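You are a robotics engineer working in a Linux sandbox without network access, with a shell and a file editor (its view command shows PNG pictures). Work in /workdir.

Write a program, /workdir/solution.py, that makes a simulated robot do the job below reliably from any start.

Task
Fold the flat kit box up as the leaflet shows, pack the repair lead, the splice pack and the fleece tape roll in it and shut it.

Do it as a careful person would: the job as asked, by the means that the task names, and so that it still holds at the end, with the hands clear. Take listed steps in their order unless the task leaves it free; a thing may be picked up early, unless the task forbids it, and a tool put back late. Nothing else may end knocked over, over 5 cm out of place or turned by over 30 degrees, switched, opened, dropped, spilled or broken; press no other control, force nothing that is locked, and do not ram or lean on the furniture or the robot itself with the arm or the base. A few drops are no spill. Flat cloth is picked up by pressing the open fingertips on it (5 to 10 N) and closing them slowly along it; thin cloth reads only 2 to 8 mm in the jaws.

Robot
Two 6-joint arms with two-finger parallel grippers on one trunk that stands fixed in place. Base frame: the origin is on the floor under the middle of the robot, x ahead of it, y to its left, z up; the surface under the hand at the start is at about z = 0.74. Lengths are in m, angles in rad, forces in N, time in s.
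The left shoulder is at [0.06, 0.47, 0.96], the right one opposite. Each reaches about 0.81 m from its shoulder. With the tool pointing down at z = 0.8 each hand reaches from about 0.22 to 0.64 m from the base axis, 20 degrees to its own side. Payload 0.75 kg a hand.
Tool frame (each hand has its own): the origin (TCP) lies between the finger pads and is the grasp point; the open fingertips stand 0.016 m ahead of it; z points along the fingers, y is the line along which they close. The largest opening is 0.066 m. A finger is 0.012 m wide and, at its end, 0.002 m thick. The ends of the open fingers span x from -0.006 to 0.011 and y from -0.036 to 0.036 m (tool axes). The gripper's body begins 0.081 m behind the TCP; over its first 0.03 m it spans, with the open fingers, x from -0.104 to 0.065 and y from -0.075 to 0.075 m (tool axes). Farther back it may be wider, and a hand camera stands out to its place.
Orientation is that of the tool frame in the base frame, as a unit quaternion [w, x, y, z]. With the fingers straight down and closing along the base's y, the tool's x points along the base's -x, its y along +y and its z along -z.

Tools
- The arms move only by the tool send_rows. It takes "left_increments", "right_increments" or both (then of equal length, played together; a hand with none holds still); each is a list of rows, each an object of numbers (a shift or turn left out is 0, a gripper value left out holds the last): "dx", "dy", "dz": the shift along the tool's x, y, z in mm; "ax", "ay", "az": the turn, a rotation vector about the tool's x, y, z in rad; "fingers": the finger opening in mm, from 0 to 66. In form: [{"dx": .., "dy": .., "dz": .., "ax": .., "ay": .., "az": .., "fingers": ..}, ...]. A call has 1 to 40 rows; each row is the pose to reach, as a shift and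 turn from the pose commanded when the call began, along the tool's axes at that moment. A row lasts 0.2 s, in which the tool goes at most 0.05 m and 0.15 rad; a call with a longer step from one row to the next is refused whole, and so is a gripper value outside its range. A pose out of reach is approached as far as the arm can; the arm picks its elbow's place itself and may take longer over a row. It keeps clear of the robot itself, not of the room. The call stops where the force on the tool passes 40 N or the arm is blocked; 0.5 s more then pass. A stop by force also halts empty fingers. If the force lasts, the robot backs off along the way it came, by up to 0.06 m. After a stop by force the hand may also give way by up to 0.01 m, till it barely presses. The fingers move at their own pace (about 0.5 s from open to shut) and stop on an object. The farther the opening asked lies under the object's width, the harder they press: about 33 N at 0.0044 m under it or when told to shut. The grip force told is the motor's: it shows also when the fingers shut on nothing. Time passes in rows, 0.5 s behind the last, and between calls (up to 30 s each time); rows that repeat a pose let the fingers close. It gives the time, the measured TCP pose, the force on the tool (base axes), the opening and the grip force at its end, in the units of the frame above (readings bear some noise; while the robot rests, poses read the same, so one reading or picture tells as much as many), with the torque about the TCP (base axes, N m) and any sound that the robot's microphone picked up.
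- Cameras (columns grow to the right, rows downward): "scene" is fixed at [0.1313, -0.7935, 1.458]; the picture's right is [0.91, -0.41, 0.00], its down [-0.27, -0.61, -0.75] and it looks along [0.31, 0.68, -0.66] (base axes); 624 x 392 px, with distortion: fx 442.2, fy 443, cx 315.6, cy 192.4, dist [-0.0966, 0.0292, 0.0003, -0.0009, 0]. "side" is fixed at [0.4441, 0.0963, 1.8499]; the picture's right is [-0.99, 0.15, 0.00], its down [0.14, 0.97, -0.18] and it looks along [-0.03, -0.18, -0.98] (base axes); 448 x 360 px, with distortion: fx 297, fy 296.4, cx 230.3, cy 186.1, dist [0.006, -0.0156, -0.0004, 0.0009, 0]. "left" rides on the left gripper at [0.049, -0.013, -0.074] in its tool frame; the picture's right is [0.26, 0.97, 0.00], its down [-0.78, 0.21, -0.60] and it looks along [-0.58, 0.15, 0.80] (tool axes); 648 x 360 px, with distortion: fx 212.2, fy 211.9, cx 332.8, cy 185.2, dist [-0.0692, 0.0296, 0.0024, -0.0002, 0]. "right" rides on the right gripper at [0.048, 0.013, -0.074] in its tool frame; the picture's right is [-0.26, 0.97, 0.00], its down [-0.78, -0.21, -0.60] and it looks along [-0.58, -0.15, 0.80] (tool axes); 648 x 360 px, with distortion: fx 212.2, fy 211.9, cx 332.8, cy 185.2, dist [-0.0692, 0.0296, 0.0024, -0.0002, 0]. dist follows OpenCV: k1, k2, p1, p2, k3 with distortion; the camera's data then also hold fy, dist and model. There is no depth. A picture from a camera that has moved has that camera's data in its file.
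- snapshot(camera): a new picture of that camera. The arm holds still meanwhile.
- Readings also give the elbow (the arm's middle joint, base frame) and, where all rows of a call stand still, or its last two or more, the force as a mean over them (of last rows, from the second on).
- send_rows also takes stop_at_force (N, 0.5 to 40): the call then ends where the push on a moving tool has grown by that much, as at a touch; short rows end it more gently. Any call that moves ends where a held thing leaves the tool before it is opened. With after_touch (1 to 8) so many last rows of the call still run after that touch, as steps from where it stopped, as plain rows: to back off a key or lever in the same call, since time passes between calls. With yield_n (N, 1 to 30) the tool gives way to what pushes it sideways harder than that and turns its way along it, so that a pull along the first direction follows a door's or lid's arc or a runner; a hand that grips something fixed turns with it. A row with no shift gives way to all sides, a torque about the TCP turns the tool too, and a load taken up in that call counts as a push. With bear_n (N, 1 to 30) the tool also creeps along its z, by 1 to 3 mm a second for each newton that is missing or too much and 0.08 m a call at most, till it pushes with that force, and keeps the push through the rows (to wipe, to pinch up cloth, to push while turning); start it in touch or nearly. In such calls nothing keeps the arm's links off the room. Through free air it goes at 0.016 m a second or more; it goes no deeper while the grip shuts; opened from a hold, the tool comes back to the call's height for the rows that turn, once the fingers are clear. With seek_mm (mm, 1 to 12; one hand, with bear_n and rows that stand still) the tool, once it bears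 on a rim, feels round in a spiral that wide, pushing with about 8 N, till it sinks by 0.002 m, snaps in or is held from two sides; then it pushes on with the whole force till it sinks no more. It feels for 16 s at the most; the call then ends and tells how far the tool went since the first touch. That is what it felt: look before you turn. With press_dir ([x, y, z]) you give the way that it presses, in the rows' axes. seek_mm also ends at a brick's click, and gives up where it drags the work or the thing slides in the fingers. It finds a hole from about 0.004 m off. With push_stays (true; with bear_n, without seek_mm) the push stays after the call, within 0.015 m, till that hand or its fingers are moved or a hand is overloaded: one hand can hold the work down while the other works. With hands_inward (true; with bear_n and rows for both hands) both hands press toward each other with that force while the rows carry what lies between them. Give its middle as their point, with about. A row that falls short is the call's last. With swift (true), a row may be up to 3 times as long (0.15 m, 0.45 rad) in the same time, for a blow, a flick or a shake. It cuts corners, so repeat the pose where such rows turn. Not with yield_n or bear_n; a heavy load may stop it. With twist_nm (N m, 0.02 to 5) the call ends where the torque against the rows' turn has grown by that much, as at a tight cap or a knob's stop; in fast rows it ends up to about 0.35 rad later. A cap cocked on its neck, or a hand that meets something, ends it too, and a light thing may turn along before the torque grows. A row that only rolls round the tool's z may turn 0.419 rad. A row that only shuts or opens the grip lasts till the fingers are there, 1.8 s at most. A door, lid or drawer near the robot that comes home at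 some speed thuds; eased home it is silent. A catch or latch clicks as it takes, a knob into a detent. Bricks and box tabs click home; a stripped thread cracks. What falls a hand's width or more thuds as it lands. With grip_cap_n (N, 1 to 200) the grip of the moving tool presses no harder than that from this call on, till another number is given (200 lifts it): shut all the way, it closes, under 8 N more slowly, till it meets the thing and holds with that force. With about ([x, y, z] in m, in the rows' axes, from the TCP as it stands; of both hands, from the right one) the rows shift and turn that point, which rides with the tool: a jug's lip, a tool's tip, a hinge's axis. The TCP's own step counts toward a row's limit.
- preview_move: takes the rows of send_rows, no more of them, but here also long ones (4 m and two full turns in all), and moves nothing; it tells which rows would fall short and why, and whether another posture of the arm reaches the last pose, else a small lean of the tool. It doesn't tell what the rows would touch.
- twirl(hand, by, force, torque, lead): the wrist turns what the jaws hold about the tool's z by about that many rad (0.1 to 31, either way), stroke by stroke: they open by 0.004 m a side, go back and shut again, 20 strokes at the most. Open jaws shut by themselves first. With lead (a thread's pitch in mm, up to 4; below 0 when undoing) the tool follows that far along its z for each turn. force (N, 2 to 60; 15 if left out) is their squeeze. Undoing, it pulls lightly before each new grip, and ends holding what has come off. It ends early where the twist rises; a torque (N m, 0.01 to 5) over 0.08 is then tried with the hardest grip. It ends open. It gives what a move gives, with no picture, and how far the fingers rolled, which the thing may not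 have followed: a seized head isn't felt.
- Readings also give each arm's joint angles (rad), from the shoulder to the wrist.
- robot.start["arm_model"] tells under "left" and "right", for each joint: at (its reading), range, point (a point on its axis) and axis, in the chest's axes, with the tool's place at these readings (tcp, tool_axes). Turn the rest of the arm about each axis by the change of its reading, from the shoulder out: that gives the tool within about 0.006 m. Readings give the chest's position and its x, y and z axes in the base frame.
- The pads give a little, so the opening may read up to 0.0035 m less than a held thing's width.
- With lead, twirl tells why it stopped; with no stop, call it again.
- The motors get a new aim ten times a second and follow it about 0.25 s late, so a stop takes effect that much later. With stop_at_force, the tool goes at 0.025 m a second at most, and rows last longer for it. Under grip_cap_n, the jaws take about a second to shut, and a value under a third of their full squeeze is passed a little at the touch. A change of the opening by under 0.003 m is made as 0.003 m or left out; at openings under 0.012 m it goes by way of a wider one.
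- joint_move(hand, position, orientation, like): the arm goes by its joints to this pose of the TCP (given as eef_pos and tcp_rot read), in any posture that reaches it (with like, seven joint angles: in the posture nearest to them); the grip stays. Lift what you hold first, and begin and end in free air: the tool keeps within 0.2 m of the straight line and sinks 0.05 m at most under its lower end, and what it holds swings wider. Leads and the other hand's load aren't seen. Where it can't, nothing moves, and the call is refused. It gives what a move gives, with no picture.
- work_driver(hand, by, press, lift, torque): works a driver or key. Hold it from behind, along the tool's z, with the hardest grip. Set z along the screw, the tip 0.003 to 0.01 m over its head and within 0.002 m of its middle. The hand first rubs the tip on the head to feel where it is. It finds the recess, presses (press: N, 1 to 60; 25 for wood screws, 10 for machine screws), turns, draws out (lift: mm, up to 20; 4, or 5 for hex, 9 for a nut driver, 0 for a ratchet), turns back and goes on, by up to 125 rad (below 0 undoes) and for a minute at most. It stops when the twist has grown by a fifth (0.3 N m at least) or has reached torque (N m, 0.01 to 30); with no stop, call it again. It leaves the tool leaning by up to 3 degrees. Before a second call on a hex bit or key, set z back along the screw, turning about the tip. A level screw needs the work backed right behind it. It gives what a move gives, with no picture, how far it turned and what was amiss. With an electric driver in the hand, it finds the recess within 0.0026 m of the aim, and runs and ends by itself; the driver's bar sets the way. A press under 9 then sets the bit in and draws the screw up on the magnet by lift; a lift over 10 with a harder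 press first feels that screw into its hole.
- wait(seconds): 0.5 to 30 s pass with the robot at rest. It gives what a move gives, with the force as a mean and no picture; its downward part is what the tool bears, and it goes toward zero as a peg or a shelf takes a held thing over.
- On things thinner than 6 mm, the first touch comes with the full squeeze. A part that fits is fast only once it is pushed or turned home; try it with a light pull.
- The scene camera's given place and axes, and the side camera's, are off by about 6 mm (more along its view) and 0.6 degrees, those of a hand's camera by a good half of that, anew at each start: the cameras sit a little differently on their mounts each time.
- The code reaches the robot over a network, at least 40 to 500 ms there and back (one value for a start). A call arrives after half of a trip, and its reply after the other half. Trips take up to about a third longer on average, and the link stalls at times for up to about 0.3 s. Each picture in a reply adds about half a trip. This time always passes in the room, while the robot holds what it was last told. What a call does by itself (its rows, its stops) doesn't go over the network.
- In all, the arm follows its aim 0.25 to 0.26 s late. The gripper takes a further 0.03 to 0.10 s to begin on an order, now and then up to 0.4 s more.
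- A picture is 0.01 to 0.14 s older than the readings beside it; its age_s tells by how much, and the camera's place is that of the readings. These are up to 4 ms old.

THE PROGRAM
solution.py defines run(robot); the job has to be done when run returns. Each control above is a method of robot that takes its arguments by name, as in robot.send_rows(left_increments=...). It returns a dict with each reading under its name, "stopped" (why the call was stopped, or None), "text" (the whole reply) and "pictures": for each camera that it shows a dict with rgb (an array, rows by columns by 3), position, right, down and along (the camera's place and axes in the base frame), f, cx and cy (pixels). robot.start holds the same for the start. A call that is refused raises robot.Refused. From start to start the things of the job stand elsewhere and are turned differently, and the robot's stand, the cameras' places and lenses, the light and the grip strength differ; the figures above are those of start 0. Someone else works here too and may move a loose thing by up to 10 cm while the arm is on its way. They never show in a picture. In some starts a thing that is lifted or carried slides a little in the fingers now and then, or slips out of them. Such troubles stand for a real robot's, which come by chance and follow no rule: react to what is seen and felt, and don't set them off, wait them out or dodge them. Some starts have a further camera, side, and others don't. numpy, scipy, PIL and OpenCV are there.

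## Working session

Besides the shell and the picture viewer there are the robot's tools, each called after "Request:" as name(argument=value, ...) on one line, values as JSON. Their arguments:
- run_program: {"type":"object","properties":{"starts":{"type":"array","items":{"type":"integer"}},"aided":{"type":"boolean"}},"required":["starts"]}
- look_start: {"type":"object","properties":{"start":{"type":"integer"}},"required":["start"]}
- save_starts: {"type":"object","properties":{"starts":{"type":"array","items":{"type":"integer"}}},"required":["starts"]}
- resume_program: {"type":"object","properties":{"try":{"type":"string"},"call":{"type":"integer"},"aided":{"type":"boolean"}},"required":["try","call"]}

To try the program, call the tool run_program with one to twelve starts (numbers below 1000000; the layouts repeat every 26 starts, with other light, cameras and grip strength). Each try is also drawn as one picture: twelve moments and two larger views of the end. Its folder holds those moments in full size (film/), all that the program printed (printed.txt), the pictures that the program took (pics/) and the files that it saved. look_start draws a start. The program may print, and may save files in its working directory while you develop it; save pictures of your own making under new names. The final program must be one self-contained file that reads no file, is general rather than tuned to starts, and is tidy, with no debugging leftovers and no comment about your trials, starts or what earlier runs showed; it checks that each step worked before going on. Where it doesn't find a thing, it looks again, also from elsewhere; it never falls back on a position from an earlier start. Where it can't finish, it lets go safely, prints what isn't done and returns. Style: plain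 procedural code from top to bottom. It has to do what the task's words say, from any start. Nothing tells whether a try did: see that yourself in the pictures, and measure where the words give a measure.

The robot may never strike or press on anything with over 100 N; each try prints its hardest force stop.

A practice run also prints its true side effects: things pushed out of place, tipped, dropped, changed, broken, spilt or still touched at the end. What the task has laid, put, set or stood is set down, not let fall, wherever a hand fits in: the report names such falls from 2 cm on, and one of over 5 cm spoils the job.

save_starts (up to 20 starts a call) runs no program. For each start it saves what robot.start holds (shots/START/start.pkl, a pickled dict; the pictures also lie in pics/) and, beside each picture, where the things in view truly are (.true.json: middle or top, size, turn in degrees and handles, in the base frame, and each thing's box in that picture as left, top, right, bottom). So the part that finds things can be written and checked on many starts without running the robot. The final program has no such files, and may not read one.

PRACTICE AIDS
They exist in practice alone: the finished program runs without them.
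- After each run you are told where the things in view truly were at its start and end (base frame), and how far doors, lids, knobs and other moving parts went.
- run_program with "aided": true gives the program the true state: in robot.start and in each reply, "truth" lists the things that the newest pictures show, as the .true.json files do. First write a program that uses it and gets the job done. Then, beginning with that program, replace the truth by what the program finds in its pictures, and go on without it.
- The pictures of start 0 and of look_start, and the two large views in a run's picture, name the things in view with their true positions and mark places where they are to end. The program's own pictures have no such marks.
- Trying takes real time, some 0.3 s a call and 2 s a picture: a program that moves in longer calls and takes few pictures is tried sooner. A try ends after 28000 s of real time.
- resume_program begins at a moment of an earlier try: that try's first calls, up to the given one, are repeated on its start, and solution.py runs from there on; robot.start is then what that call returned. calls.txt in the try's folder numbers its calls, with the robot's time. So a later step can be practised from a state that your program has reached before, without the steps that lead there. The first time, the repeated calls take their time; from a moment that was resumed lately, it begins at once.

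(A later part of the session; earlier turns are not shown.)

Request:
run_program(starts=[0], aided=true)

```text
start 0: the program ran to its end; ended at 135 s after 100 calls; force stops 0; side effects: none; picture: runs/020_start0/film.png
truly, at the start (base frame, m): flat kit box middle [0.423, -0.054, 0.741], turned -179.0 degrees; repair lead middle [0.415, 0.324, 0.75], turned -129.0 degrees; flat kit box inside top [0.423, -0.056, 0.743], turned -179.0 degrees; splice pack middle [0.558, 0.316, 0.751], turned 127.0 degrees; fleece tape roll middle [0.518, -0.493, 0.749], turned 78.0 degrees; flat kit box inner wall middle [0.42, 0.126, 0.741], turned to 0.0 degrees (shut 90.0, open 0.0); flat kit box wall top middle [0.42, 0.099, 0.741], turned to -0.0 degrees (shut 90.0, open 0.0); flat kit box front wall middle [0.421, 0.072, 0.741], turned to -0.0 degrees (shut 90.0, open 0.0); flat kit box right front ear middle [0.295, 0.071, 0.741], turned to -0.0 degrees (shut 90.0, open 0.0); flat kit box left front ear middle [0.546, 0.076, 0.741], turned to -0.0 degrees (shut 90.0, open 0.0); flat kit box right back ear middle [0.3, -0.182, 0.741], turned to 0.0 degrees (shut 90.0, open 0.0); flat kit box right side middle [0.297, -0.057, 0.741], turned to 0.0 degrees (shut 90.0, open 0.0); flat kit box back wall middle [0.426, -0.18, 0.741], turned to -0.0 degrees (shut 90.0, open 0.0); flat kit box right lid wing middle [0.312, -0.306, 0.741], turned to 0.0 degrees (shut 90.0, open 0.0); flat kit box left side middle [0.549, -0.052, 0.741], turned to 0.0 degrees (shut 90.0, open 0.0); flat kit box lid middle [0.428, -0.3, 0.741], turned to 0.0 degrees (shut 90.0, open 0.0)
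truly, at the end (base frame, m): flat kit box middle [0.43, -0.058, 0.741], turned -178.0 degrees; repair lead middle [0.415, 0.324, 0.75], turned -129.0 degrees; flat kit box inside top [0.43, -0.06, 0.743], turned -178.0 degrees; splice pack middle [0.558, 0.316, 0.751], turned 127.0 degrees; fleece tape roll middle [0.518, -0.493, 0.749], turned 78.0 degrees; flat kit box right front ear middle [0.3, 0.065, 0.742], turned to 0.1 degrees (shut 90.0, open 0.0); flat kit box right side middle [0.305, -0.063, 0.742], turned to 0.1 degrees (shut 90.0, open 0.0); flat kit box front wall middle [0.426, 0.067, 0.742], turned to 0.2 degrees (shut 90.0, open 0.0); flat kit box wall top middle [0.425, 0.095, 0.742], turned to -0.0 degrees (shut 90.0, open 0.0); flat kit box inner wall middle [0.424, 0.122, 0.742], turned to -0.0 degrees (shut 90.0, open 0.0); flat kit box right lid wing middle [0.323, -0.312, 0.742], turned to 0.0 degrees (shut 90.0, open 0.0); flat kit box right back ear middle [0.309, -0.188, 0.742], turned to 0.1 degrees (shut 90.0, open 0.0); flat kit box lid middle [0.439, -0.304, 0.742], turned to -0.0 degrees (shut 90.0, open 0.0); flat kit box back wall middle [0.435, -0.184, 0.742], turned to 0.0 degrees (shut 90.0, open 0.0); flat kit box lid flap middle [0.443, -0.42, 0.741], turned to -0.0 degrees (shut 90.0, open 0.0); flat kit box left front ear middle [0.551, 0.073, 0.742], turned to 0.1 degrees (shut 90.0, open 0.0)
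truly, parts that move: flat kit box inner wall turns from 90 (shut) to 0 (open) degrees: 0 at the start, 0 to 0 on the way, -0 at the end; flat kit box wall top turns from 90 (shut) to 0 (open) degrees: -0 at the start, -0 to -0 on the way, -0 at the end; flat kit box front wall turns from 90 (shut) to 0 (open) degrees: -0 at the start, -0 to 0.2 on the way, 0.2 at the end; flat kit box right front ear turns from 90 (shut) to 0 (open) degrees: -0 at the start, -0 to 0.1 on the way, 0.1 at the end; flat kit box left front ear turns from 90 (shut) to 0 (open) degrees: -0 at the start, -0 to 0.1 on the way, 0.1 at the end; flat kit box right back ear turns from 90 (shut) to 0 (open) degrees: 0 at the start, 0 to 0.1 on the way, 0.1 at the end; flat kit box right side turns from 90 (shut) to 0 (open) degrees: 0 at the start, 0 to 14.9 on the way, 0.1 at the end; flat kit box back wall turns from 90 (shut) to 0 (open) degrees: -0 at the start, -0 to -0 on the way, 0 at the end
box [ 431.92  -51.41 3163.53]
10.5 vary -2.4 59.2/9 49.6/0  #26  |421 -53 741 -179 t0
10.5 vary -2.0 60.1/9 51.2/0  #39  |422 -54 741 -179 t0
10.5 const -2.4 58.0/10 57.3/9  #51 Ns=15 |423 -53 741 -179 t0
10.5 vary -2.0 59.5/9 58.9/8  #64 Ns=14 |425 -55 741 -178 t0
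10.5 const -2.4 57.0/9 56.4/9  #78 Ns=14 |427 -56 741 -178 t0
10.5 far -2.0 58.3/9 57.7/9 51.2/0 51.2/0 51.2/0 50.8/0 50.8/0 50.5/0  #96  |429 -57 741 -178 t0
end #100  |430 -58 741 -178 t0
```

```bash
cd /workdir; ls; ls src; wc -l src/*
```

```text
__pycache__
an1.py
an10.py
an11.py
an2.py
an3.py
an4.py
an5.py
an6.py
an7.py
an8.py
an9.py
an_f.py
an_k.py
an_l.py
b.sh
geo0.py
pics
rect0.py
runs
sheet.py
shots
solution.py
src
start0
v
cal.py
dev.py
e1.py
e2.py
e3.py
e4.py
fold.py
geo.py
lib0.py
mot.py
mot0.py
vis0.py
  182 src/cal.py
   54 src/dev.py
   16 src/e1.py
   28 src/e2.py
   15 src/e3.py
   23 src/e4.py
   54 src/fold.py
  110 src/geo.py
   71 src/lib0.py
  164 src/mot.py
   76 src/mot0.py
   44 src/vis0.py
  837 total
```

```bash
cd /workdir; cat src/geo.py src/mot.py src/fold.py src/dev.py src/e3.py
```

```text
import pickle, time
import cv2
import numpy as np
from scipy import ndimage as ndi
from scipy.spatial.transform import Rotation as Rot

HANDS = ('left', 'right')
SIGN = {'left': -1.0, 'right': 1.0}
SHOULDER = {'left': np.array([0.06, 0.47, 0.96]), 'right': np.array([0.06, -0.47, 0.96])}
TABLE = 0.74
CARD = 0.003
W = {}
LOG = []
np.set_printoptions(suppress=True, linewidth=200, precision=2)


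def vec(*a):
    return np.array(a, float)


def unit(v):
    return np.asarray(v, float) / np.linalg.norm(v)


def rv(v):
    return cv2.Rodrigues(np.asarray(v, float))[0]


def rx(a):
    return rv([a, 0, 0])


def ry(a):
    return rv([0, a, 0])


def rz(a):
    return rv([0, 0, a])


def rotvec(R):
    return Rot.from_matrix(R).as_rotvec()


def fk(h, q):
    s = SIGN[h]
    upper = rz(s * q[0]) @ ry(q[1])
    fore = upper @ ry(q[2])
    wrist = fore @ rz(s * q[3]) @ ry(q[4])
    return SHOULDER[h] + upper @ [0.06, 0, 0.3] + fore[:, 2] * 0.3 + wrist[:, 2] * 0.1997, wrist @ rz(s * q[5])


def ik(h, p, R):
    s = SIGN[h]
    w = p - R[:, 2] * 0.1997 - SHOULDER[h]
    upper, knee = np.hypot(0.06, 0.3), np.arctan2(0.06, 0.3)
    heading = np.arctan2(w[1], w[0])
    bend = np.arccos(np.clip((w @ w - upper ** 2 - 0.09) / (0.6 * upper), -1, 1))
    lean = np.arctan2(np.hypot(w[0], w[1]), w[2]) - np.arctan2(0.3 * np.sin(bend), upper + 0.3 * np.cos(bend))
    M = (rz(heading) @ ry(lean + bend)).T @ R
    return vec(s * heading, lean - knee, bend + knee, s * np.arctan2(M[1, 2], M[0, 2]),
               np.arccos(np.clip(M[2, 2], -1, 1)), s * np.arctan2(M[2, 1], -M[2, 0]))


def stretch(h, p, R):
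    return np.linalg.norm(p - R[:, 2] * 0.1997 - SHOULDER[h])


def read(h, r=None):
    r = r or W['now']
    q = r[h + '_tcp_rot']
    return np.array(r[h + '_eef_pos']), Rot.from_quat([q[1], q[2], q[3], q[0]]).as_matrix()


def read_joints(h, r=None):
    return np.array((r or W['now'])[h + '_joint angles'])[[0, 1, 3, 4, 5, 6]]


def project(pic, q):
    z = np.maximum(q[..., 2], 1e-3)
    x, y = q[..., 0] / z, q[..., 1] / z
    k1, k2, p1, p2, k3 = pic['dist']
    r2 = np.minimum(x * x + y * y, 6)
    g = 1 + r2 * (k1 + r2 * (k2 + r2 * k3))
    return np.stack([pic['f'] * (x * g + 2 * p1 * x * y + p2 * (r2 + 2 * x * x)) + pic['cx'],
                     pic['fy'] * (y * g + p1 * (r2 + 2 * y * y) + 2 * p2 * x * y) + pic['cy']], -1)


def unproject(pic, uv):
    K = np.array([[pic['f'], 0, pic['cx']], [0, pic['fy'], pic['cy']], [0, 0, 1]])
    xy = cv2.undistortPointsIter(np.reshape(uv, (-1, 1, 2)).astype(float), K, np.array(pic['dist'], float),
                                 None, None, (3, 30, 1e-9)).reshape(-1, 2)
    return np.c_[xy, np.ones(len(xy))]


def in_view(pic, q, uv, border=3):
    rows, cols = pic['rgb'].shape[:2]
    return ((q[..., 2] > 0.02) & (np.hypot(q[..., 0], q[..., 1]) < 2.3 * q[..., 2]) & (uv[..., 0] > border)
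            & (uv[..., 0] < cols - 1 - border) & (uv[..., 1] > border) & (uv[..., 1] < rows - 1 - border))


def sample(image, uv):
    uv = uv.astype(np.float32)
    return cv2.remap(image, uv[..., 0], uv[..., 1], cv2.INTER_LINEAR, borderMode=cv2.BORDER_REPLICATE)


def jacobian(h, q):
    p, R = fk(h, q)
    moved = [fk(h, q + e * 1e-5) for e in np.eye(6)]
    return np.array([np.r_[p1 - p, rotvec(R1 @ R.T)] for p1, R1 in moved]).T * 1e5
TIP = vec(0.0035, 0, 0.016)
LAG = np.array([[4, 28, 10, 4, 6, 4], [-4, -12, -10, -4, -4, -4]]) / 1e3
UP = vec(0, 0, 1)
STIFFNESS = vec(200, 260, 280, 100, 100, 20)


def aim(z, x):
    z = unit(z)
    y = unit(np.cross(z, x))
    return np.c_[np.cross(y, z), y, z]


def send(paths, **options):
    count = max(len(p) for p in paths.values())
    for first in range(0, count, 40):
        args, ends = {}, {}
        for h, path in paths.items():
            p0, R0 = W['cmd'][h]
            rows = []
            for j in range(first, min(count, first + 40)):
                p, R, fingers = path[min(j, len(path) - 1)]
                row = np.r_[R0.T @ (p - p0) * 1e3, rotvec(R0.T @ R), fingers]
                rows.append(dict(zip(('dx', 'dy', 'dz', 'ax', 'ay', 'az', 'fingers'), map(float, row))))
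            args[h + '_increments'], ends[h] = rows, (p, R)
        r = W['now'] = W['robot'].send_rows(**args, **options)
        W['cmd'].update(ends)
        note_move(r, options)
        if r['stopped'] or 'out of reach' in r['text']:
            for h in paths:
                W['cmd'][h], W['push'][h] = read(h), np.zeros(3)
                W['aim'][h] = (*tip(h), W['aim'][h][2])
            return False
    return True


def tip(h):
    p, R = fk(h, bent(h, read_joints(h), W['cal'][h]))
    return p + R @ TIP, R


def motor_joints(h, p, R):
    q = ik(h, p - R @ TIP, R)
    return 2 * q - bent(h, q - W['cal'][h][:6], W['cal'][h]) - W['cal'][h][:6]


def between(a, b, step, turn):
    w = rotvec(b[1] @ a[1].T)
    n = int(max(np.linalg.norm(b[0] - a[0]) / step, np.linalg.norm(w) / turn)) + 1
    return [(a[0] + (b[0] - a[0]) * t, rv(w * t) @ a[1], a[2] + (b[2] - a[2]) * t) for t in np.arange(1, n + 1) / n]


def strain(h, q, force):
    """How far each joint's aim must lead for the fingertips to exert this force."""
    return jacobian(h, q).T @ np.r_[force, np.cross(fk(h, q)[1] @ TIP, force)] / STIFFNESS if force.any() else 0


def follow(routes, step=0.025, turn=0.1, push=None, **options):
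    """Moves the fingertips through poses (place, axes, opening in mm), leading each joint by its friction."""
    paths, before = {}, {h: read_joints(h) for h in routes}
    for h, route in routes.items():
        path, last, sent = [], W['aim'][h], (*W['cmd'][h], W['aim'][h][2])
        q0 = motor_joints(h, *last[:2])
        q0 = q0 + strain(h, q0, W['push'][h])
        W['push'][h] = (push or {}).get(h, W['push'][h])
        for goal in route:
            goal = (goal[0], last[1] if goal[1] is None else goal[1], last[2] if goal[2] is None else goal[2])
            for p, R, fingers in between(last, goal, step, turn):
                q = motor_joints(h, p, R)
                q = q + strain(h, q, W['push'][h])
                way = W['way'][h] = np.clip(W['way'][h] + (q - q0) / 0.002, -1, 1)
                lag = W['lag'][h]
                pose = (*fk(h, q - (lag[0] * (1 - way) + lag[1] * (1 + way)) / 2), fingers)
                path += between(sent, pose, 0.048, 0.145)
                q0, sent = q, pose
            last = goal
        paths[h], W['aim'][h] = path, last
    done = send(paths, **options)
    W['moved'] = {h: read_joints(h) - before[h] for h in routes}
    return done


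def learn_lag(h):
    seen = read_joints(h) - ik(h, *W['cmd'][h])
    lag, way = W['lag'][h], W['way'][h]
    for j in range(6):
        side = int(way[j] > 0)
        sliding = abs(way[j]) > 0.99 and W['moved'][h][j] * way[j] > 0.002
        if sliding or (seen[j] - lag[side, j]) * way[j] < 0:
            lag[side, j] += 0.8 * (np.clip(seen[j], LAG[side, j] - 0.02, LAG[side, j] + 0.02) - lag[side, j])


def miss_by(h):
    return tip(h)[0] - W['aim'][h][0]


def settle(hands, within=0.0015, tries=4):
    """Corrects the hands in free air until they stand where they were sent."""
    for attempt in range(tries + 1):
        for h in hands:
            learn_lag(h)
        hands = [h for h in hands if np.linalg.norm(miss_by(h)) > within]
        if not hands or attempt == tries:
            return
        for h in hands:
            short = motor_joints(h, *W['aim'][h][:2]) - read_joints(h)
            W['way'][h] = np.where(np.abs(short) > 0.0015, np.sign(short), W['way'][h])
        follow({h: [W['aim'][h]] for h in hands})


def move(h, p, R=None, fingers=None, within=None, **options):
    done = follow({h: [(p, R, fingers)]}, **options)
    if within and done:
        settle([h], within)
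    return done


def snap(name):
    r = W['robot'].snapshot(camera=name)
    note_snap(name, r)
    return prepare(r['pictures'][name], name, W['now'])


def begin(robot):
    W['robot'], W['now'] = robot, robot.start
    W['cal'] = {n: np.zeros(14 if n in HANDS else 6) for n in robot.start['pictures']}
    W['cmd'] = {h: read(h) for h in HANDS}
    W['aim'] = {h: (*tip(h), W['now'][h + '_grip_width'] * 1e3) for h in HANDS}
    W['push'] = {h: np.zeros(3) for h in HANDS}
    W['way'] = {h: np.zeros(6) for h in HANDS}
    W['lag'] = {h: LAG.copy() for h in HANDS}


def take_sides():
    lid_way = rz(W['box'][2])[:, 1]
    W['far'] = 1.0 if rz(W['box'][2])[0, 0] > 0 else -1.0
    return ('left', 'right') if lid_way[1] < 0 else ('right', 'left')


def way(a, b, z):
    return rz(W['box'][2]) @ vec(a * W['far'], b, z)


def at(a, b, z):
    """A place in mm from the middle of the box floor: a away from the robot, b toward the lid, z over the bench."""
    return way(a, b, z) / 1e3 + [W['box'][0], W['box'][1], TABLE]


def local(p):
    return rz(W['box'][2]).T @ (p - [W['box'][0], W['box'][1], TABLE]) * 1e3 * [W['far'], 1, 1]


def tool(lean_a, lean_b, side):
    """Tool axes whose fingers point down, leaning by degrees toward +a and +b, the camera at bearing side (0: +a, 90: +b)."""
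    t = np.radians([lean_a, lean_b, side])
    return aim(way(np.tan(t[0]), np.tan(t[1]), -1), way(np.cos(t[2]), np.sin(t[2]), 0))


def by_finger(p, R, toward, opening):
    """The pose that puts the tip of the finger on the side toward at p."""
    return p - R[:, 1] * np.sign(R[:, 1] @ toward) * opening / 2e3, R, opening


def bear(h, force):
    return follow({h: [W['aim'][h]]}, push={h: np.array(force, float)})


def jaws(crease, inset, tilt, opening):
    """The pose with one fingertip on the card, inset mm behind a crease, and the other toward the flap, raised by tilt."""
    place, out, upright = crease[:3]
    R = rv(np.cross(out, UP) * np.radians(tilt)) @ upright
    return by_finger(place - out * inset / 1e3 + UP * (CARD + 0.005 * abs(upright[2, 0])), R, -out, opening)


def flap_edge(length, angle, inset):
    t = np.radians(angle)
    return vec(inset + length * np.cos(t) + 1.5 * np.sin(t), length * np.sin(t) - 1.5 * np.cos(t) - 1.5)


def span(edge, tilt):
    t = np.radians(tilt)
    return edge @ [np.cos(t), np.sin(t)] - 0.07 * edge @ [-np.sin(t), np.cos(t)]


def felt(h):
    return np.array(W['now'][h + '_wrist_force']), np.array(W['now'][h + '_moment']), W['now'][h + '_grasp_force']


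def opening(h):
    return W['now'][h + '_grip_width'] * 1e3


def seat(h, crease, inset):
    p, R, _ = jaws(crease, inset, -3, 66)
    follow({h: [(p + UP * 0.05, R, 66), (p + UP * 0.008, R, 66)]})
    settle([h], 0.002)
    move(h, p + UP * 0.001, within=0.002, step=0.005)
    for tilt in np.arange(-2.9, 0, 0.45):
        follow({h: [jaws(crease, inset, tilt, 66)]}, push={h: -UP * 15})
        share = felt(h)[1] @ np.cross(UP, crease[1])
        #print('   tilt %.1f share %.2f'%(tilt,share), felt(h)[0].round(0))
        if share > 0.3:
            break
    return tilt


def stroke(h, crease, inset, first, last, level):
    """Squeezes the flap's edge toward the finger on the card and rocks the hand over that finger, which bends the crease."""
    edges = [flap_edge(crease[3], angle, inset) for angle in np.linspace(first, last, 8)]
    tilts = [np.degrees(np.arctan2(e[1], e[0]) - np.arctan2(edges[0][1], edges[0][0])) + level for e in edges]
    route = [(*jaws(crease, inset, tilt, span(e, tilt) - 1.5)[:2], max(0, span(e, tilt) - 10)) for e, tilt in zip(edges, tilts)]
    follow({h: route[:1] * 6}, grip_cap_n=10.5 if first < 3 else 14)
    print('   squeeze %.1f w %.1f want %.1f'%(felt(h)[2],opening(h),span(edges[0],tilts[0])),end=' ')
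    follow({h: route[1:]})
    print('to %.0f tilt %.0f grip %.1f w %.1f want %.1f'%(last,tilts[-1],felt(h)[2],opening(h),span(edges[-1],tilts[-1])),end=' '); show('bent',h,cams=(h,))
    if felt(h)[2]<3: W['fails']=W.get('fails',0)+1
    if W.get('fails',0)>1: raise SystemExit
    wide = min(66, span(flap_edge(crease[3], last - 28, inset), 0) + 5)
    follow({h: [jaws(crease, inset, tilts[-1] * 0.8, wide), jaws(crease, inset, -1.2, wide)]})
SHORT={'inner wall':'in','wall top':'top','front wall':'fw','back wall':'bw','lid':'lid','lid flap':'flap'}
def slim(r):
    return {k: v for k, v in r.items() if k not in ('pictures', 'arm_model')}
def note_move(r, options):
    W['calls']=W.get('calls',0)+1
    LOG.append(('move', dict(W['cmd']), slim(r), options, W['calls']))
    extra = [l for l in r['text'].split('\n') if not l.startswith(('left_', 'right_', 'clock', 'chest', 'left joints', 'right joints','stops so far'))]
    if extra or r['stopped']: print('  call', W['calls'], ' '.join(extra).replace('(the readings are from after the stop)','').replace('; the commanded pose is now the measured one','').replace('the force on the tool passed its limit','force')[:200])
def note_snap(name, r):
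    W['calls']=W.get('calls',0)+1
    if 'truth' in r: W.setdefault('truth',{}).update({t['name'].replace('flat kit box ', ''): dict(t,call=W['calls']) for t in r['truth']})
    LOG.append(('snap', name, r['pictures'][name], slim(W['now']), r.get('truth'), W['calls'], W.get('tag'), state()))
def state():
    return pickle.loads(pickle.dumps({k:v for k,v in W.items() if k not in ('robot','now','pics')}))
def angles(fresh=0):
    T=W.get('truth',{}); out=[]
    for n,t in T.items():
        if 'now' in t and t['call']>=fresh and abs(t['now'])>1.5:
            w=n.split(); k=SHORT.get(n) or ('N' if (w[0]=='right')==(W['far']<0) else 'F')+''.join(x[0] for x in w[1:])
            out.append('%s=%.0f'%(k,t['now']))
    b=T.get('flat kit box')
    return ' '.join(sorted(out))+(' |%d %d %d %d t%d'%(*(np.array(b['centre'])*1e3).round(),b['yaw'],b['tilt']) if b else '')
def show(tag,*hands,cams=('side',)):
    W['tag']=tag; c=W['calls']+1
    for n in cams: snap(n)
    print(tag,'#%d'%W['calls'],*['%s%s%s w%.0f'%(h[0],local(tip(h)[0]).round(0),(way(1,0,0)@np.array(W['now'][h+'_wrist_force']),way(0,1,0)@np.array(W['now'][h+'_wrist_force']),W['now'][h+'_wrist_force'][2])*np.ones(3)//1,W['now'][h+'_grip_width']*1e3) for h in hands],angles(c))
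def save():
    pickle.dump(LOG, open('log.pkl', 'wb'))
def run(robot):
    try:
        begin(robot); W['calls']=0; LOG.append(('start',robot.start)); main()
    finally: save()
def start_up():
    robot=W['robot']
    pics=[prepare(p,n,robot.start) for n,p in robot.start['pictures'].items()]
    W['box']=find_blank(pics); calibrate(pics,(30,25,20,12,8,5,4,3,3))
    W['aim']={h:(*tip(h),66) for h in HANDS}
    for x,y,z,yaw,lx,ly in [(0.36,0.2,0.92,1.5,0,0),(0.46,0.16,0.88,2.2,0.2,0.3),(0.36,0.16,0.86,0.6,-0.3,0.1),(0.40,0.2,0.90,1.5,0.5,0.3),(0.40,0.16,0.85,1.5,-0.5,0.0)]:
        follow({h:[(vec(x,-SIGN[h]*y,z),rz(SIGN[h]*yaw)@ry(-ly)@rx(SIGN[h]*lx)@np.diag([-1.,1,-1]),66)] for h in HANDS},0.04,0.13)
        for h in HANDS: learn_lag(h)
        pics+=[snap(h) for h in HANDS]
    calibrate(pics,(20,12,8,5,4,3,3,3)); W['aim']={h:(*tip(h),66) for h in HANDS}
    print('box',W['box']*1e3)
    return take_sides()
def resume(run, call):
    for e in pickle.load(open('/workdir/runs/%s/log.pkl'%run,'rb')):
        if e[0]=='snap' and e[5]==call:
            W.update(e[7]); W['now']=e[3]; return take_sides()
def retrack(h):
    pic=snap(h); pts,nr=outline_samples()
    for reach in (14,8,4,3):
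        y=W['box']; ok,tg,n=edge_targets(pic,camera(pic),placed(y,pts),nr@rz(y[2]).T,reach); cc,RR=camera(pic)
        r,J=linearise(lambda y:((project(pic,(placed(y,pts[ok])-cc)@RR)-tg[ok])*n[ok]).sum(1),y); w=1/(1+r**2)
        W['box']=y-np.linalg.solve(J.T@(J*w[:,None])+np.diag([1e3,1e3,1e2]),J.T@(w*r))
def main():
    F,L=start_up()
    follow({L:[(vec(0.33,-0.35,0.92),tool(0,0,90),66)]})
    c=(at(-101.5,-80,0),way(-1,0,0),tool(0,0,-90),48.4)
    for cap,mode in ((10.5,'vary'),(10.5,'vary'),(10.5,'const'),(10.5,'vary'),(10.5,'const'),(10.5,'far')):
        level=seat(F,c,11.5)
        follow({F:[(*jaws(c,11.5,level,58.5)[:2],50)]*6},grip_cap_n=cap)
        out=['%.1f/%.0f'%(opening(F),felt(F)[2])]
        for tilts in ([np.linspace(0,9.5,5)] if mode!='far' else [[0,3,6,9.5],[13],[16],[19],[22],[25],[28]]):
            follow({F:[(*jaws(c,11.5,t,58.5)[:2],50-(0.04*t+0.1 if mode=='vary' else 0)) for t in tilts]}); out.append('%.1f/%.0f'%(opening(F),felt(F)[2]))
        print(cap,mode,level.round(1),*out,end=' '); show('',cams=(F,))
        follow({F:[jaws(c,11.5,tilts[-1],66)]}); follow({F:[(W['aim'][F][0]+UP*0.05,None,None)]},push={F:np.zeros(3)})
        retrack(F)
        c=(at(-101.5,-80,0),way(-1,0,0),tool(0,0,-90),48.4)
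    show('end',cams=(F,))
```

```bash
cd /workdir; cat src/cal.py; cat sheet.py; cat b.sh; cat an_f.py
```

```text
HALF = [(0, -201.7), (38, -201.7), (39.5, -204.7), (71, -204.7), (72.5, -201.7), (96.2, -201.7), (99, -156.2),
        (99, -149.5), (102.5, -149.5), (102.5, -101.5), (104.5, -101.5), (104.5, -157.2), (137.9, -157.2),
        (147.9, -138.1), (147.9, -98.2), (149.9, -98.2), (149.9, 98.2), (147.9, 98.2), (147.9, 136.1),
        (137.9, 155.5), (104.5, 155.5), (104.5, 101.5), (102.5, 101.5), (102.5, 149.7), (98.5, 149.7), (98.5, 157.7),
        (111.2, 162.9), (122.7, 175.1), (137.3, 200.7), (137.3, 322.4), (98.2, 338.1), (98.2, 343.3), (93, 343.3),
        (80.8, 384.7), (0, 384.7)]
OUTLINE = np.array(HALF + [(-x, y) for x, y in HALF[-2:0:-1]]) / 1e3
HAND_SPREAD = np.r_[0.02, 0.01, 0.01, 0.035, 0.035, 0.035, 0.005, 0.005, 0.003, 0.003, 0.005, [0.004] * 3]
NUDGE_SPREAD = np.r_[[0.0006] * 3, [0.002] * 3]
MOUNT = {'left': (-0.5438, -0.4179, 1.2643), 'right': (-0.4483, -0.5822, 1.7595)}
FINGER_SHAPES = np.array([[[-9.0, 35.0, -4.0], [-1.6, 33.0, 16.0], [8.7, 33.1, 16.1], [12.4, 42.8, -4.0]],
                          [[-7.6, 34.1, -4.0], [-1.7, 32.9, 16.0], [8.5, 32.9, 16.0], [12.7, 41.0, -4.0]]]) / 1e3
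FIXED_SPREAD = np.r_[0.006, 0.006, 0.012, [0.01] * 3]


def outline_samples():
    points, normals = [], []
    for a, b in zip(OUTLINE, np.roll(OUTLINE, -1, 0)):
        length = np.linalg.norm(b - a)
        if length < 0.008 or (0.1 < abs(a[0]) < 0.106 and a[0] == b[0]):
            continue
        t = (b - a) / length
        for s in np.linspace(0.002, length - 0.002, max(2, int(length / 0.005))):
            points.append([*(a + t * s), CARD])
            normals.append([t[1], -t[0], 0])
    return np.array(points), np.array(normals)


def prepare(pic, name, r):
    u, _, vt = np.linalg.svd(np.array([pic['right'], pic['down'], pic['along']], float).T)
    pic = dict(pic, name=name, told=(np.array(pic['position'], float), u @ vt), nudge=np.zeros(6))
    if name in HANDS:
        pic['q'] = read_joints(name, r)
        pic['opening'] = r[name + '_grip_width']
    rgb = cv2.GaussianBlur(pic['rgb'].astype(np.float32), (0, 0), 0.6)
    pic['red'], pic['value'] = rgb[..., 0].copy(), rgb.max(2)
    pic['warm'] = (rgb[..., 0] - rgb[..., 2]) / (rgb[..., 0] + rgb[..., 2] + 30)
    return pic


def bent(h, q, cal):
    load = vec(0, np.sin(q[1] + 0.2) + 0.7 * np.sin(q[1] + q[2]) - 1.3, np.sin(q[1] + q[2]) - 0.9, 0, 0, 0)
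    return q + cal[:6] + load * vec(0, cal[6], cal[7], 0, 0, 0)


def mount(h, cal):
    R = rv(MOUNT[h])
    return vec(0.0487, 0.013 * SIGN[h], -0.0742) + R @ cal[-6:-3], R @ rv(cal[-3:])


def camera(pic, cal=None, nudge=None):
    name = pic['name']
    cal = W['cal'][name] if cal is None else cal
    nudge = pic['nudge'] if nudge is None else nudge
    if name in HANDS:
        (p, R), (c, M) = fk(name, bent(name, pic['q'], cal)), mount(name, cal)
        c, R = p + R @ c, R @ M
    else:
        c, R = pic['told']
        c, R = c + R @ cal[:3], R @ rv(cal[3:])
    return c + nudge[:3], rv(nudge[3:]) @ R


def finger_edges(h, opening):
    points, ahead = [], []
    for shape, side in zip(FINGER_SHAPES, (SIGN[h], -SIGN[h])):
        g = (shape + [0, opening / 2 - 0.033, 0]) * [1, side, 1]
        for a, b, count in zip(g, g[1:], (8, 5, 8)):
            for t in np.linspace(0.17, 0.85, count):
                points.append(a + (b - a) * t)
                ahead.append(unit(b - a) * side)
    return np.array(points), np.array(ahead)


def finger_targets(pic, cal, reach):
    points, ahead = finger_edges(pic['name'], pic['opening'])
    c, R = mount(pic['name'], cal)
    uv = project(pic, (points - c) @ R)
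    along = project(pic, (points + ahead * 1e-3 - c) @ R) - uv
    n = along[:, ::-1] * [1, -1] / np.linalg.norm(along, axis=1)[:, None]
    s = np.arange(-reach - 2, reach + 2.01, 0.5)
    value = sample(pic['value'], uv[:, None] + n[:, None] * s[None, :, None])
    ok, shift = peak((value[:, 6:-2] - value[:, 2:-6]) * (value[:, :-8] < 70), s[4:-4], 20)
    return points[ok], (uv + n * shift[:, None])[ok], n[ok]


def peak(rise, s, least):
    k = np.argmax(rise * (1 - 0.3 * np.abs(s) / s[-1]), 1)
    i = np.arange(len(k))
    ok = (rise[i, k] > least) & (k > 0) & (k < len(s) - 1)
    k = np.clip(k, 1, len(s) - 2)
    a, b, c = rise[i, k - 1], rise[i, k], rise[i, k + 1]
    return ok, s[k] + (s[1] - s[0]) * np.clip(0.5 * (a - c) / np.minimum(a - 2 * b + c, -1e-6), -1, 1)


def placed(box, points):
    return points @ rz(box[2]).T + [box[0], box[1], TABLE]


def find_blank(pics):
    step = 0.005
    X, Y = np.meshgrid(np.arange(-0.1, 1.0, step), np.arange(-0.8, 0.8, step))
    grid = np.stack([X, Y, 0 * X + TABLE], -1)
    votes = np.zeros(X.shape, np.float32)
    for pic in pics:
        c, R = camera(pic)
        q = (grid - c) @ R
        uv = project(pic, q)
        warm, red = sample(pic['warm'], uv), sample(pic['red'], uv)
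        votes += in_view(pic, q, uv) * (1.0 * ((warm > 0.1) & (red > 90)) - (warm < -0.12))
    best = (-1e9, None)
    for yaw in np.radians(np.arange(0, 360, 2)):
        shape = np.zeros((181, 181), np.uint8)
        corners = (OUTLINE - [0, 0.09]) @ rz(yaw)[:2, :2].T / step + 90
        cv2.fillPoly(shape, [np.round(corners * 16).astype(np.int32)], 1, shift=4)
        pattern = 3.0 * shape - 2.0 * cv2.dilate(shape, np.ones((9, 9)))
        score = cv2.matchTemplate(votes, pattern.astype(np.float32), cv2.TM_CCORR) / shape.sum()
        i, j = np.unravel_index(score.argmax(), score.shape)
        if score[i, j] > best[0]:
            best = (score[i, j], vec(X[i + 90, j + 90] + 0.09 * np.sin(yaw), Y[i + 90, j + 90] - 0.09 * np.cos(yaw), yaw))
    return best[1] if best[0] > 0.3 else None


def edge_targets(pic, cam, points, normals, reach):
    c, R = cam
    q = (points - c) @ R
    uv = project(pic, q)
    along = project(pic, (points + np.cross([0, 0, 1e-3], normals) - c) @ R) - uv
    n = along[:, ::-1] * [1, -1] / (np.linalg.norm(along, axis=1)[:, None] + 1e-9)
    n *= np.sign(((project(pic, (points + normals * 1e-3 - c) @ R) - uv) * n).sum(1))[:, None]
    s = np.arange(-reach - 4, reach + 4.01, 0.5)
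    line = uv[:, None] + n[:, None] * s[None, :, None]
    warm, red = sample(pic['warm'], line), sample(pic['red'], line)
    drop = (red[:, 6:-10] - red[:, 10:-6]) * (warm[:, :-16] > 0.07) * (warm[:, 16:] < -0.04)
    ok, shift = peak(drop, s[8:-8], 12)
    return ok & in_view(pic, q, uv, 5), uv + n * shift[:, None], n


def linearise(miss, y):
    r = miss(y)
    return r, np.stack([miss(y + e * 1e-5) - r for e in np.eye(len(y))], 1) * 1e5


def calibrate(pics, reaches):
    names = list(W['cal'])
    spread = np.concatenate([[0.05, 0.05, 0.2]] + [HAND_SPREAD if n in HANDS else FIXED_SPREAD for n in names]
                            + [NUDGE_SPREAD * (1 if p['name'] in HANDS else 0.01) for p in pics])
    ends = 3 + np.cumsum([0] + [len(W['cal'][n]) for n in names])
    x = np.concatenate([W['box']] + [W['cal'][n] for n in names] + [p['nudge'] for p in pics])
    mean = np.r_[x[:3], np.zeros(len(x) - 3)]
    points, normals = outline_samples()
    for reach in reaches:
        A, b, misses = np.diag(spread ** -2.0), (mean - x) / spread ** 2, []
        for i, pic in enumerate(pics):
            k = names.index(pic['name'])
            own = np.r_[0:3, ends[k]:ends[k + 1], ends[-1] + 6 * i + np.arange(6)]
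            y = x[own]
            span = reach if pic['name'] in HANDS else max(3, reach / 3)
            ok, target, n = edge_targets(pic, camera(pic, y[3:-6], y[-6:]), placed(y, points), normals @ rz(y[2]).T, span)
            if pic['name'] in HANDS:
                tips, tip_target, tip_n = finger_targets(pic, y[3:-6], min(reach, 16))

            def miss(y):
                c, R = camera(pic, y[3:-6], y[-6:])
                r = ((project(pic, (placed(y, points[ok]) - c) @ R) - target[ok]) * n[ok]).sum(1)
                if pic['name'] in HANDS:
                    c, R = mount(pic['name'], y[3:-6])
                    r = np.r_[r, ((project(pic, (tips - c) @ R) - tip_target) * tip_n).sum(1)]
                return r
            if ok.sum() < 20:
                continue
            r, J = linearise(miss, y)
            w = 1 / (1 + (r / max(0.6, span / 5)) ** 2) / max(1.5, span / 2) ** 2
            A[np.ix_(own, own)] += J.T @ (J * w[:, None])
            b[own] -= J.T @ (w * r)
            misses.append((pic['name'], int(ok.sum()), round(float(np.median(np.abs(r))), 2)))
        x = x + np.linalg.solve(A, b)
    W['box'] = x[:3]
    W['cal'] = {n: x[ends[k]:ends[k + 1]] for k, n in enumerate(names)}
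    for pic, nudge in zip(pics, x[ends[-1]:].reshape(-1, 6)):
        pic['nudge'] = nudge
    return misses
import sys,pickle,cv2,numpy as np
# usage: sheet.py run [camera filter] [first call] [last call] -> v/a.jpg
L=pickle.load(open(sys.argv[1]+'/log.pkl','rb'))
cams=sys.argv[2].split(',') if len(sys.argv)>2 else None
calls=[int(x) for x in sys.argv[3].split(',')] if len(sys.argv)>3 and ',' in sys.argv[3] else None
lo,hi=(int(x) for x in sys.argv[3].split('-')) if len(sys.argv)>3 and '-' in sys.argv[3] else (0,9999)
cols=int(sys.argv[4]) if len(sys.argv)>4 else 2
ims=[]
for e in L:
    if e[0]=='snap' and (not cams or cams==['all'] or e[1] in cams) and lo<=e[5]<=hi and (not calls or e[5] in calls):
        im=np.ascontiguousarray(e[2]['rgb'][...,::-1]); c=np.zeros((392,648,3),np.uint8); c[:im.shape[0],:im.shape[1]]=im
        cv2.putText(c,'%d %s %s'%(e[5],e[1],e[6]),(4,385),0,0.6,(0,255,255),2); ims.append(c)
while len(ims)%cols: ims.append(ims[0]*0)
S=np.vstack([np.hstack(ims[i:i+cols]) for i in range(0,len(ims),cols)])
if S.shape[1]>1500: S=cv2.resize(S,None,fx=1500/S.shape[1],fy=1500/S.shape[1],interpolation=cv2.INTER_AREA)
cv2.imwrite('v/a.jpg',S); print(S.shape)
#!/bin/bash
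cd /workdir; cat src/geo.py src/cal.py src/mot.py src/fold.py src/dev.py "$@" > solution.py; python3 -m py_compile solution.py
import sys
for f in ('geo','cal','mot'): exec(open('src/%s.py'%f).read())
np.set_printoptions(precision=1)
L=pickle.load(open(sys.argv[1]+'/log.pkl','rb')); h=sys.argv[2]; lo,hi=map(int,sys.argv[3].split('-'))
for e in L:
    if e[0]=='snap' and e[5]>=lo: W.update(e[7]); break
for e in L:
    if e[0]=='move' and lo<=e[4]<=hi:
        cmd,r=e[1],e[2]; W['now']=r
        q=read_joints(h,r); qc=ik(h,*cmd[h]); p,R=tip(h); w=r[h+'_grip_width']
        loc=lambda v: local(p+v/1e3)-local(p)
        print(e[4],'f',local(p+R[:,1]*w/2),local(p-R[:,1]*w/2),'tilt %.1f'%np.degrees(np.arcsin(R[2,1])),'dq',((q-qc)*1e3).round(0),'F',loc(np.array(r[h+'_wrist_force'])).round(0),'M',(loc(np.array(r[h+'_moment']))*10).round(0),'w%.1f g%.0f'%(w*1e3,r[h+'_grasp_force']),'STOP'*bool(r['stopped']))
```

View /workdir/start0/pics/000_scene.png

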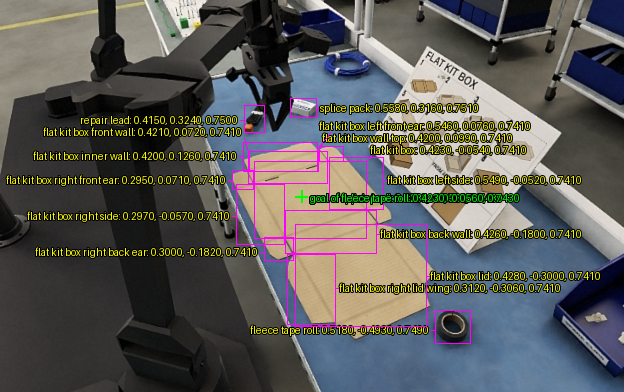

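View /workdir/start0/pics/000_side.png

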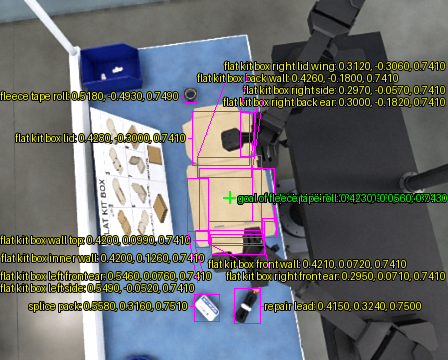

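```bash
cd /workdir; ls shots/0 shots/0/pics; python3 - <<'E'
import json,glob
T=json.load(open(glob.glob('shots/0/pics/*scene.true.json')[0]))
T=T if isinstance(T,list) else T.get('things',T)
for t in T:
    if 'flat kit box ' not in t['name'] or t['name'].endswith('lid'): print(t)
E
```

```text
shots/0:
pics
start.pkl

shots/0/pics:
000_left.json
000_left.png
000_left.true.json
000_right.json
000_right.png
000_right.true.json
000_scene.json
000_scene.png
000_scene.true.json
000_side.json
000_side.png
000_side.true.json
{'name': 'flat kit box', 'centre': [0.423, -0.054, 0.741], 'size': [0.203, 0.203, 0.003], 'yaw': -179.0, 'tilt': 0, 'foot_top_z': [0.74, 0.743], 'box': [254, 161, 366, 238]}
{'name': 'repair lead', 'centre': [0.415, 0.324, 0.75], 'size': [0.142, 0.038, 0.02], 'yaw': -129.0, 'tilt': 0, 'foot_top_z': [0.74, 0.76], 'box': [244, 105, 264, 132]}
{'name': 'splice pack', 'centre': [0.558, 0.316, 0.751], 'size': [0.08, 0.046, 0.022], 'yaw': 127.0, 'tilt': 0, 'foot_top_z': [0.74, 0.762], 'box': [290, 98, 316, 117]}
{'name': 'fleece tape roll', 'centre': [0.518, -0.493, 0.749], 'size': [0.055, 0.055, 0.019], 'yaw': 78.0, 'tilt': 0, 'foot_top_z': [0.74, 0.759], 'box': [435, 310, 470, 343]}
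{'name': 'flat kit box lid', 'centre': [0.428, -0.3, 0.741], 'moves': 'turns', 'axis': [-1.0, -0.02, 0.0], 'pivot': [0.426, -0.204, 0.741], 'now': 0.0, 'shut_open': [90.0, 0.0], 'box': [295, 224, 426, 326]}
```

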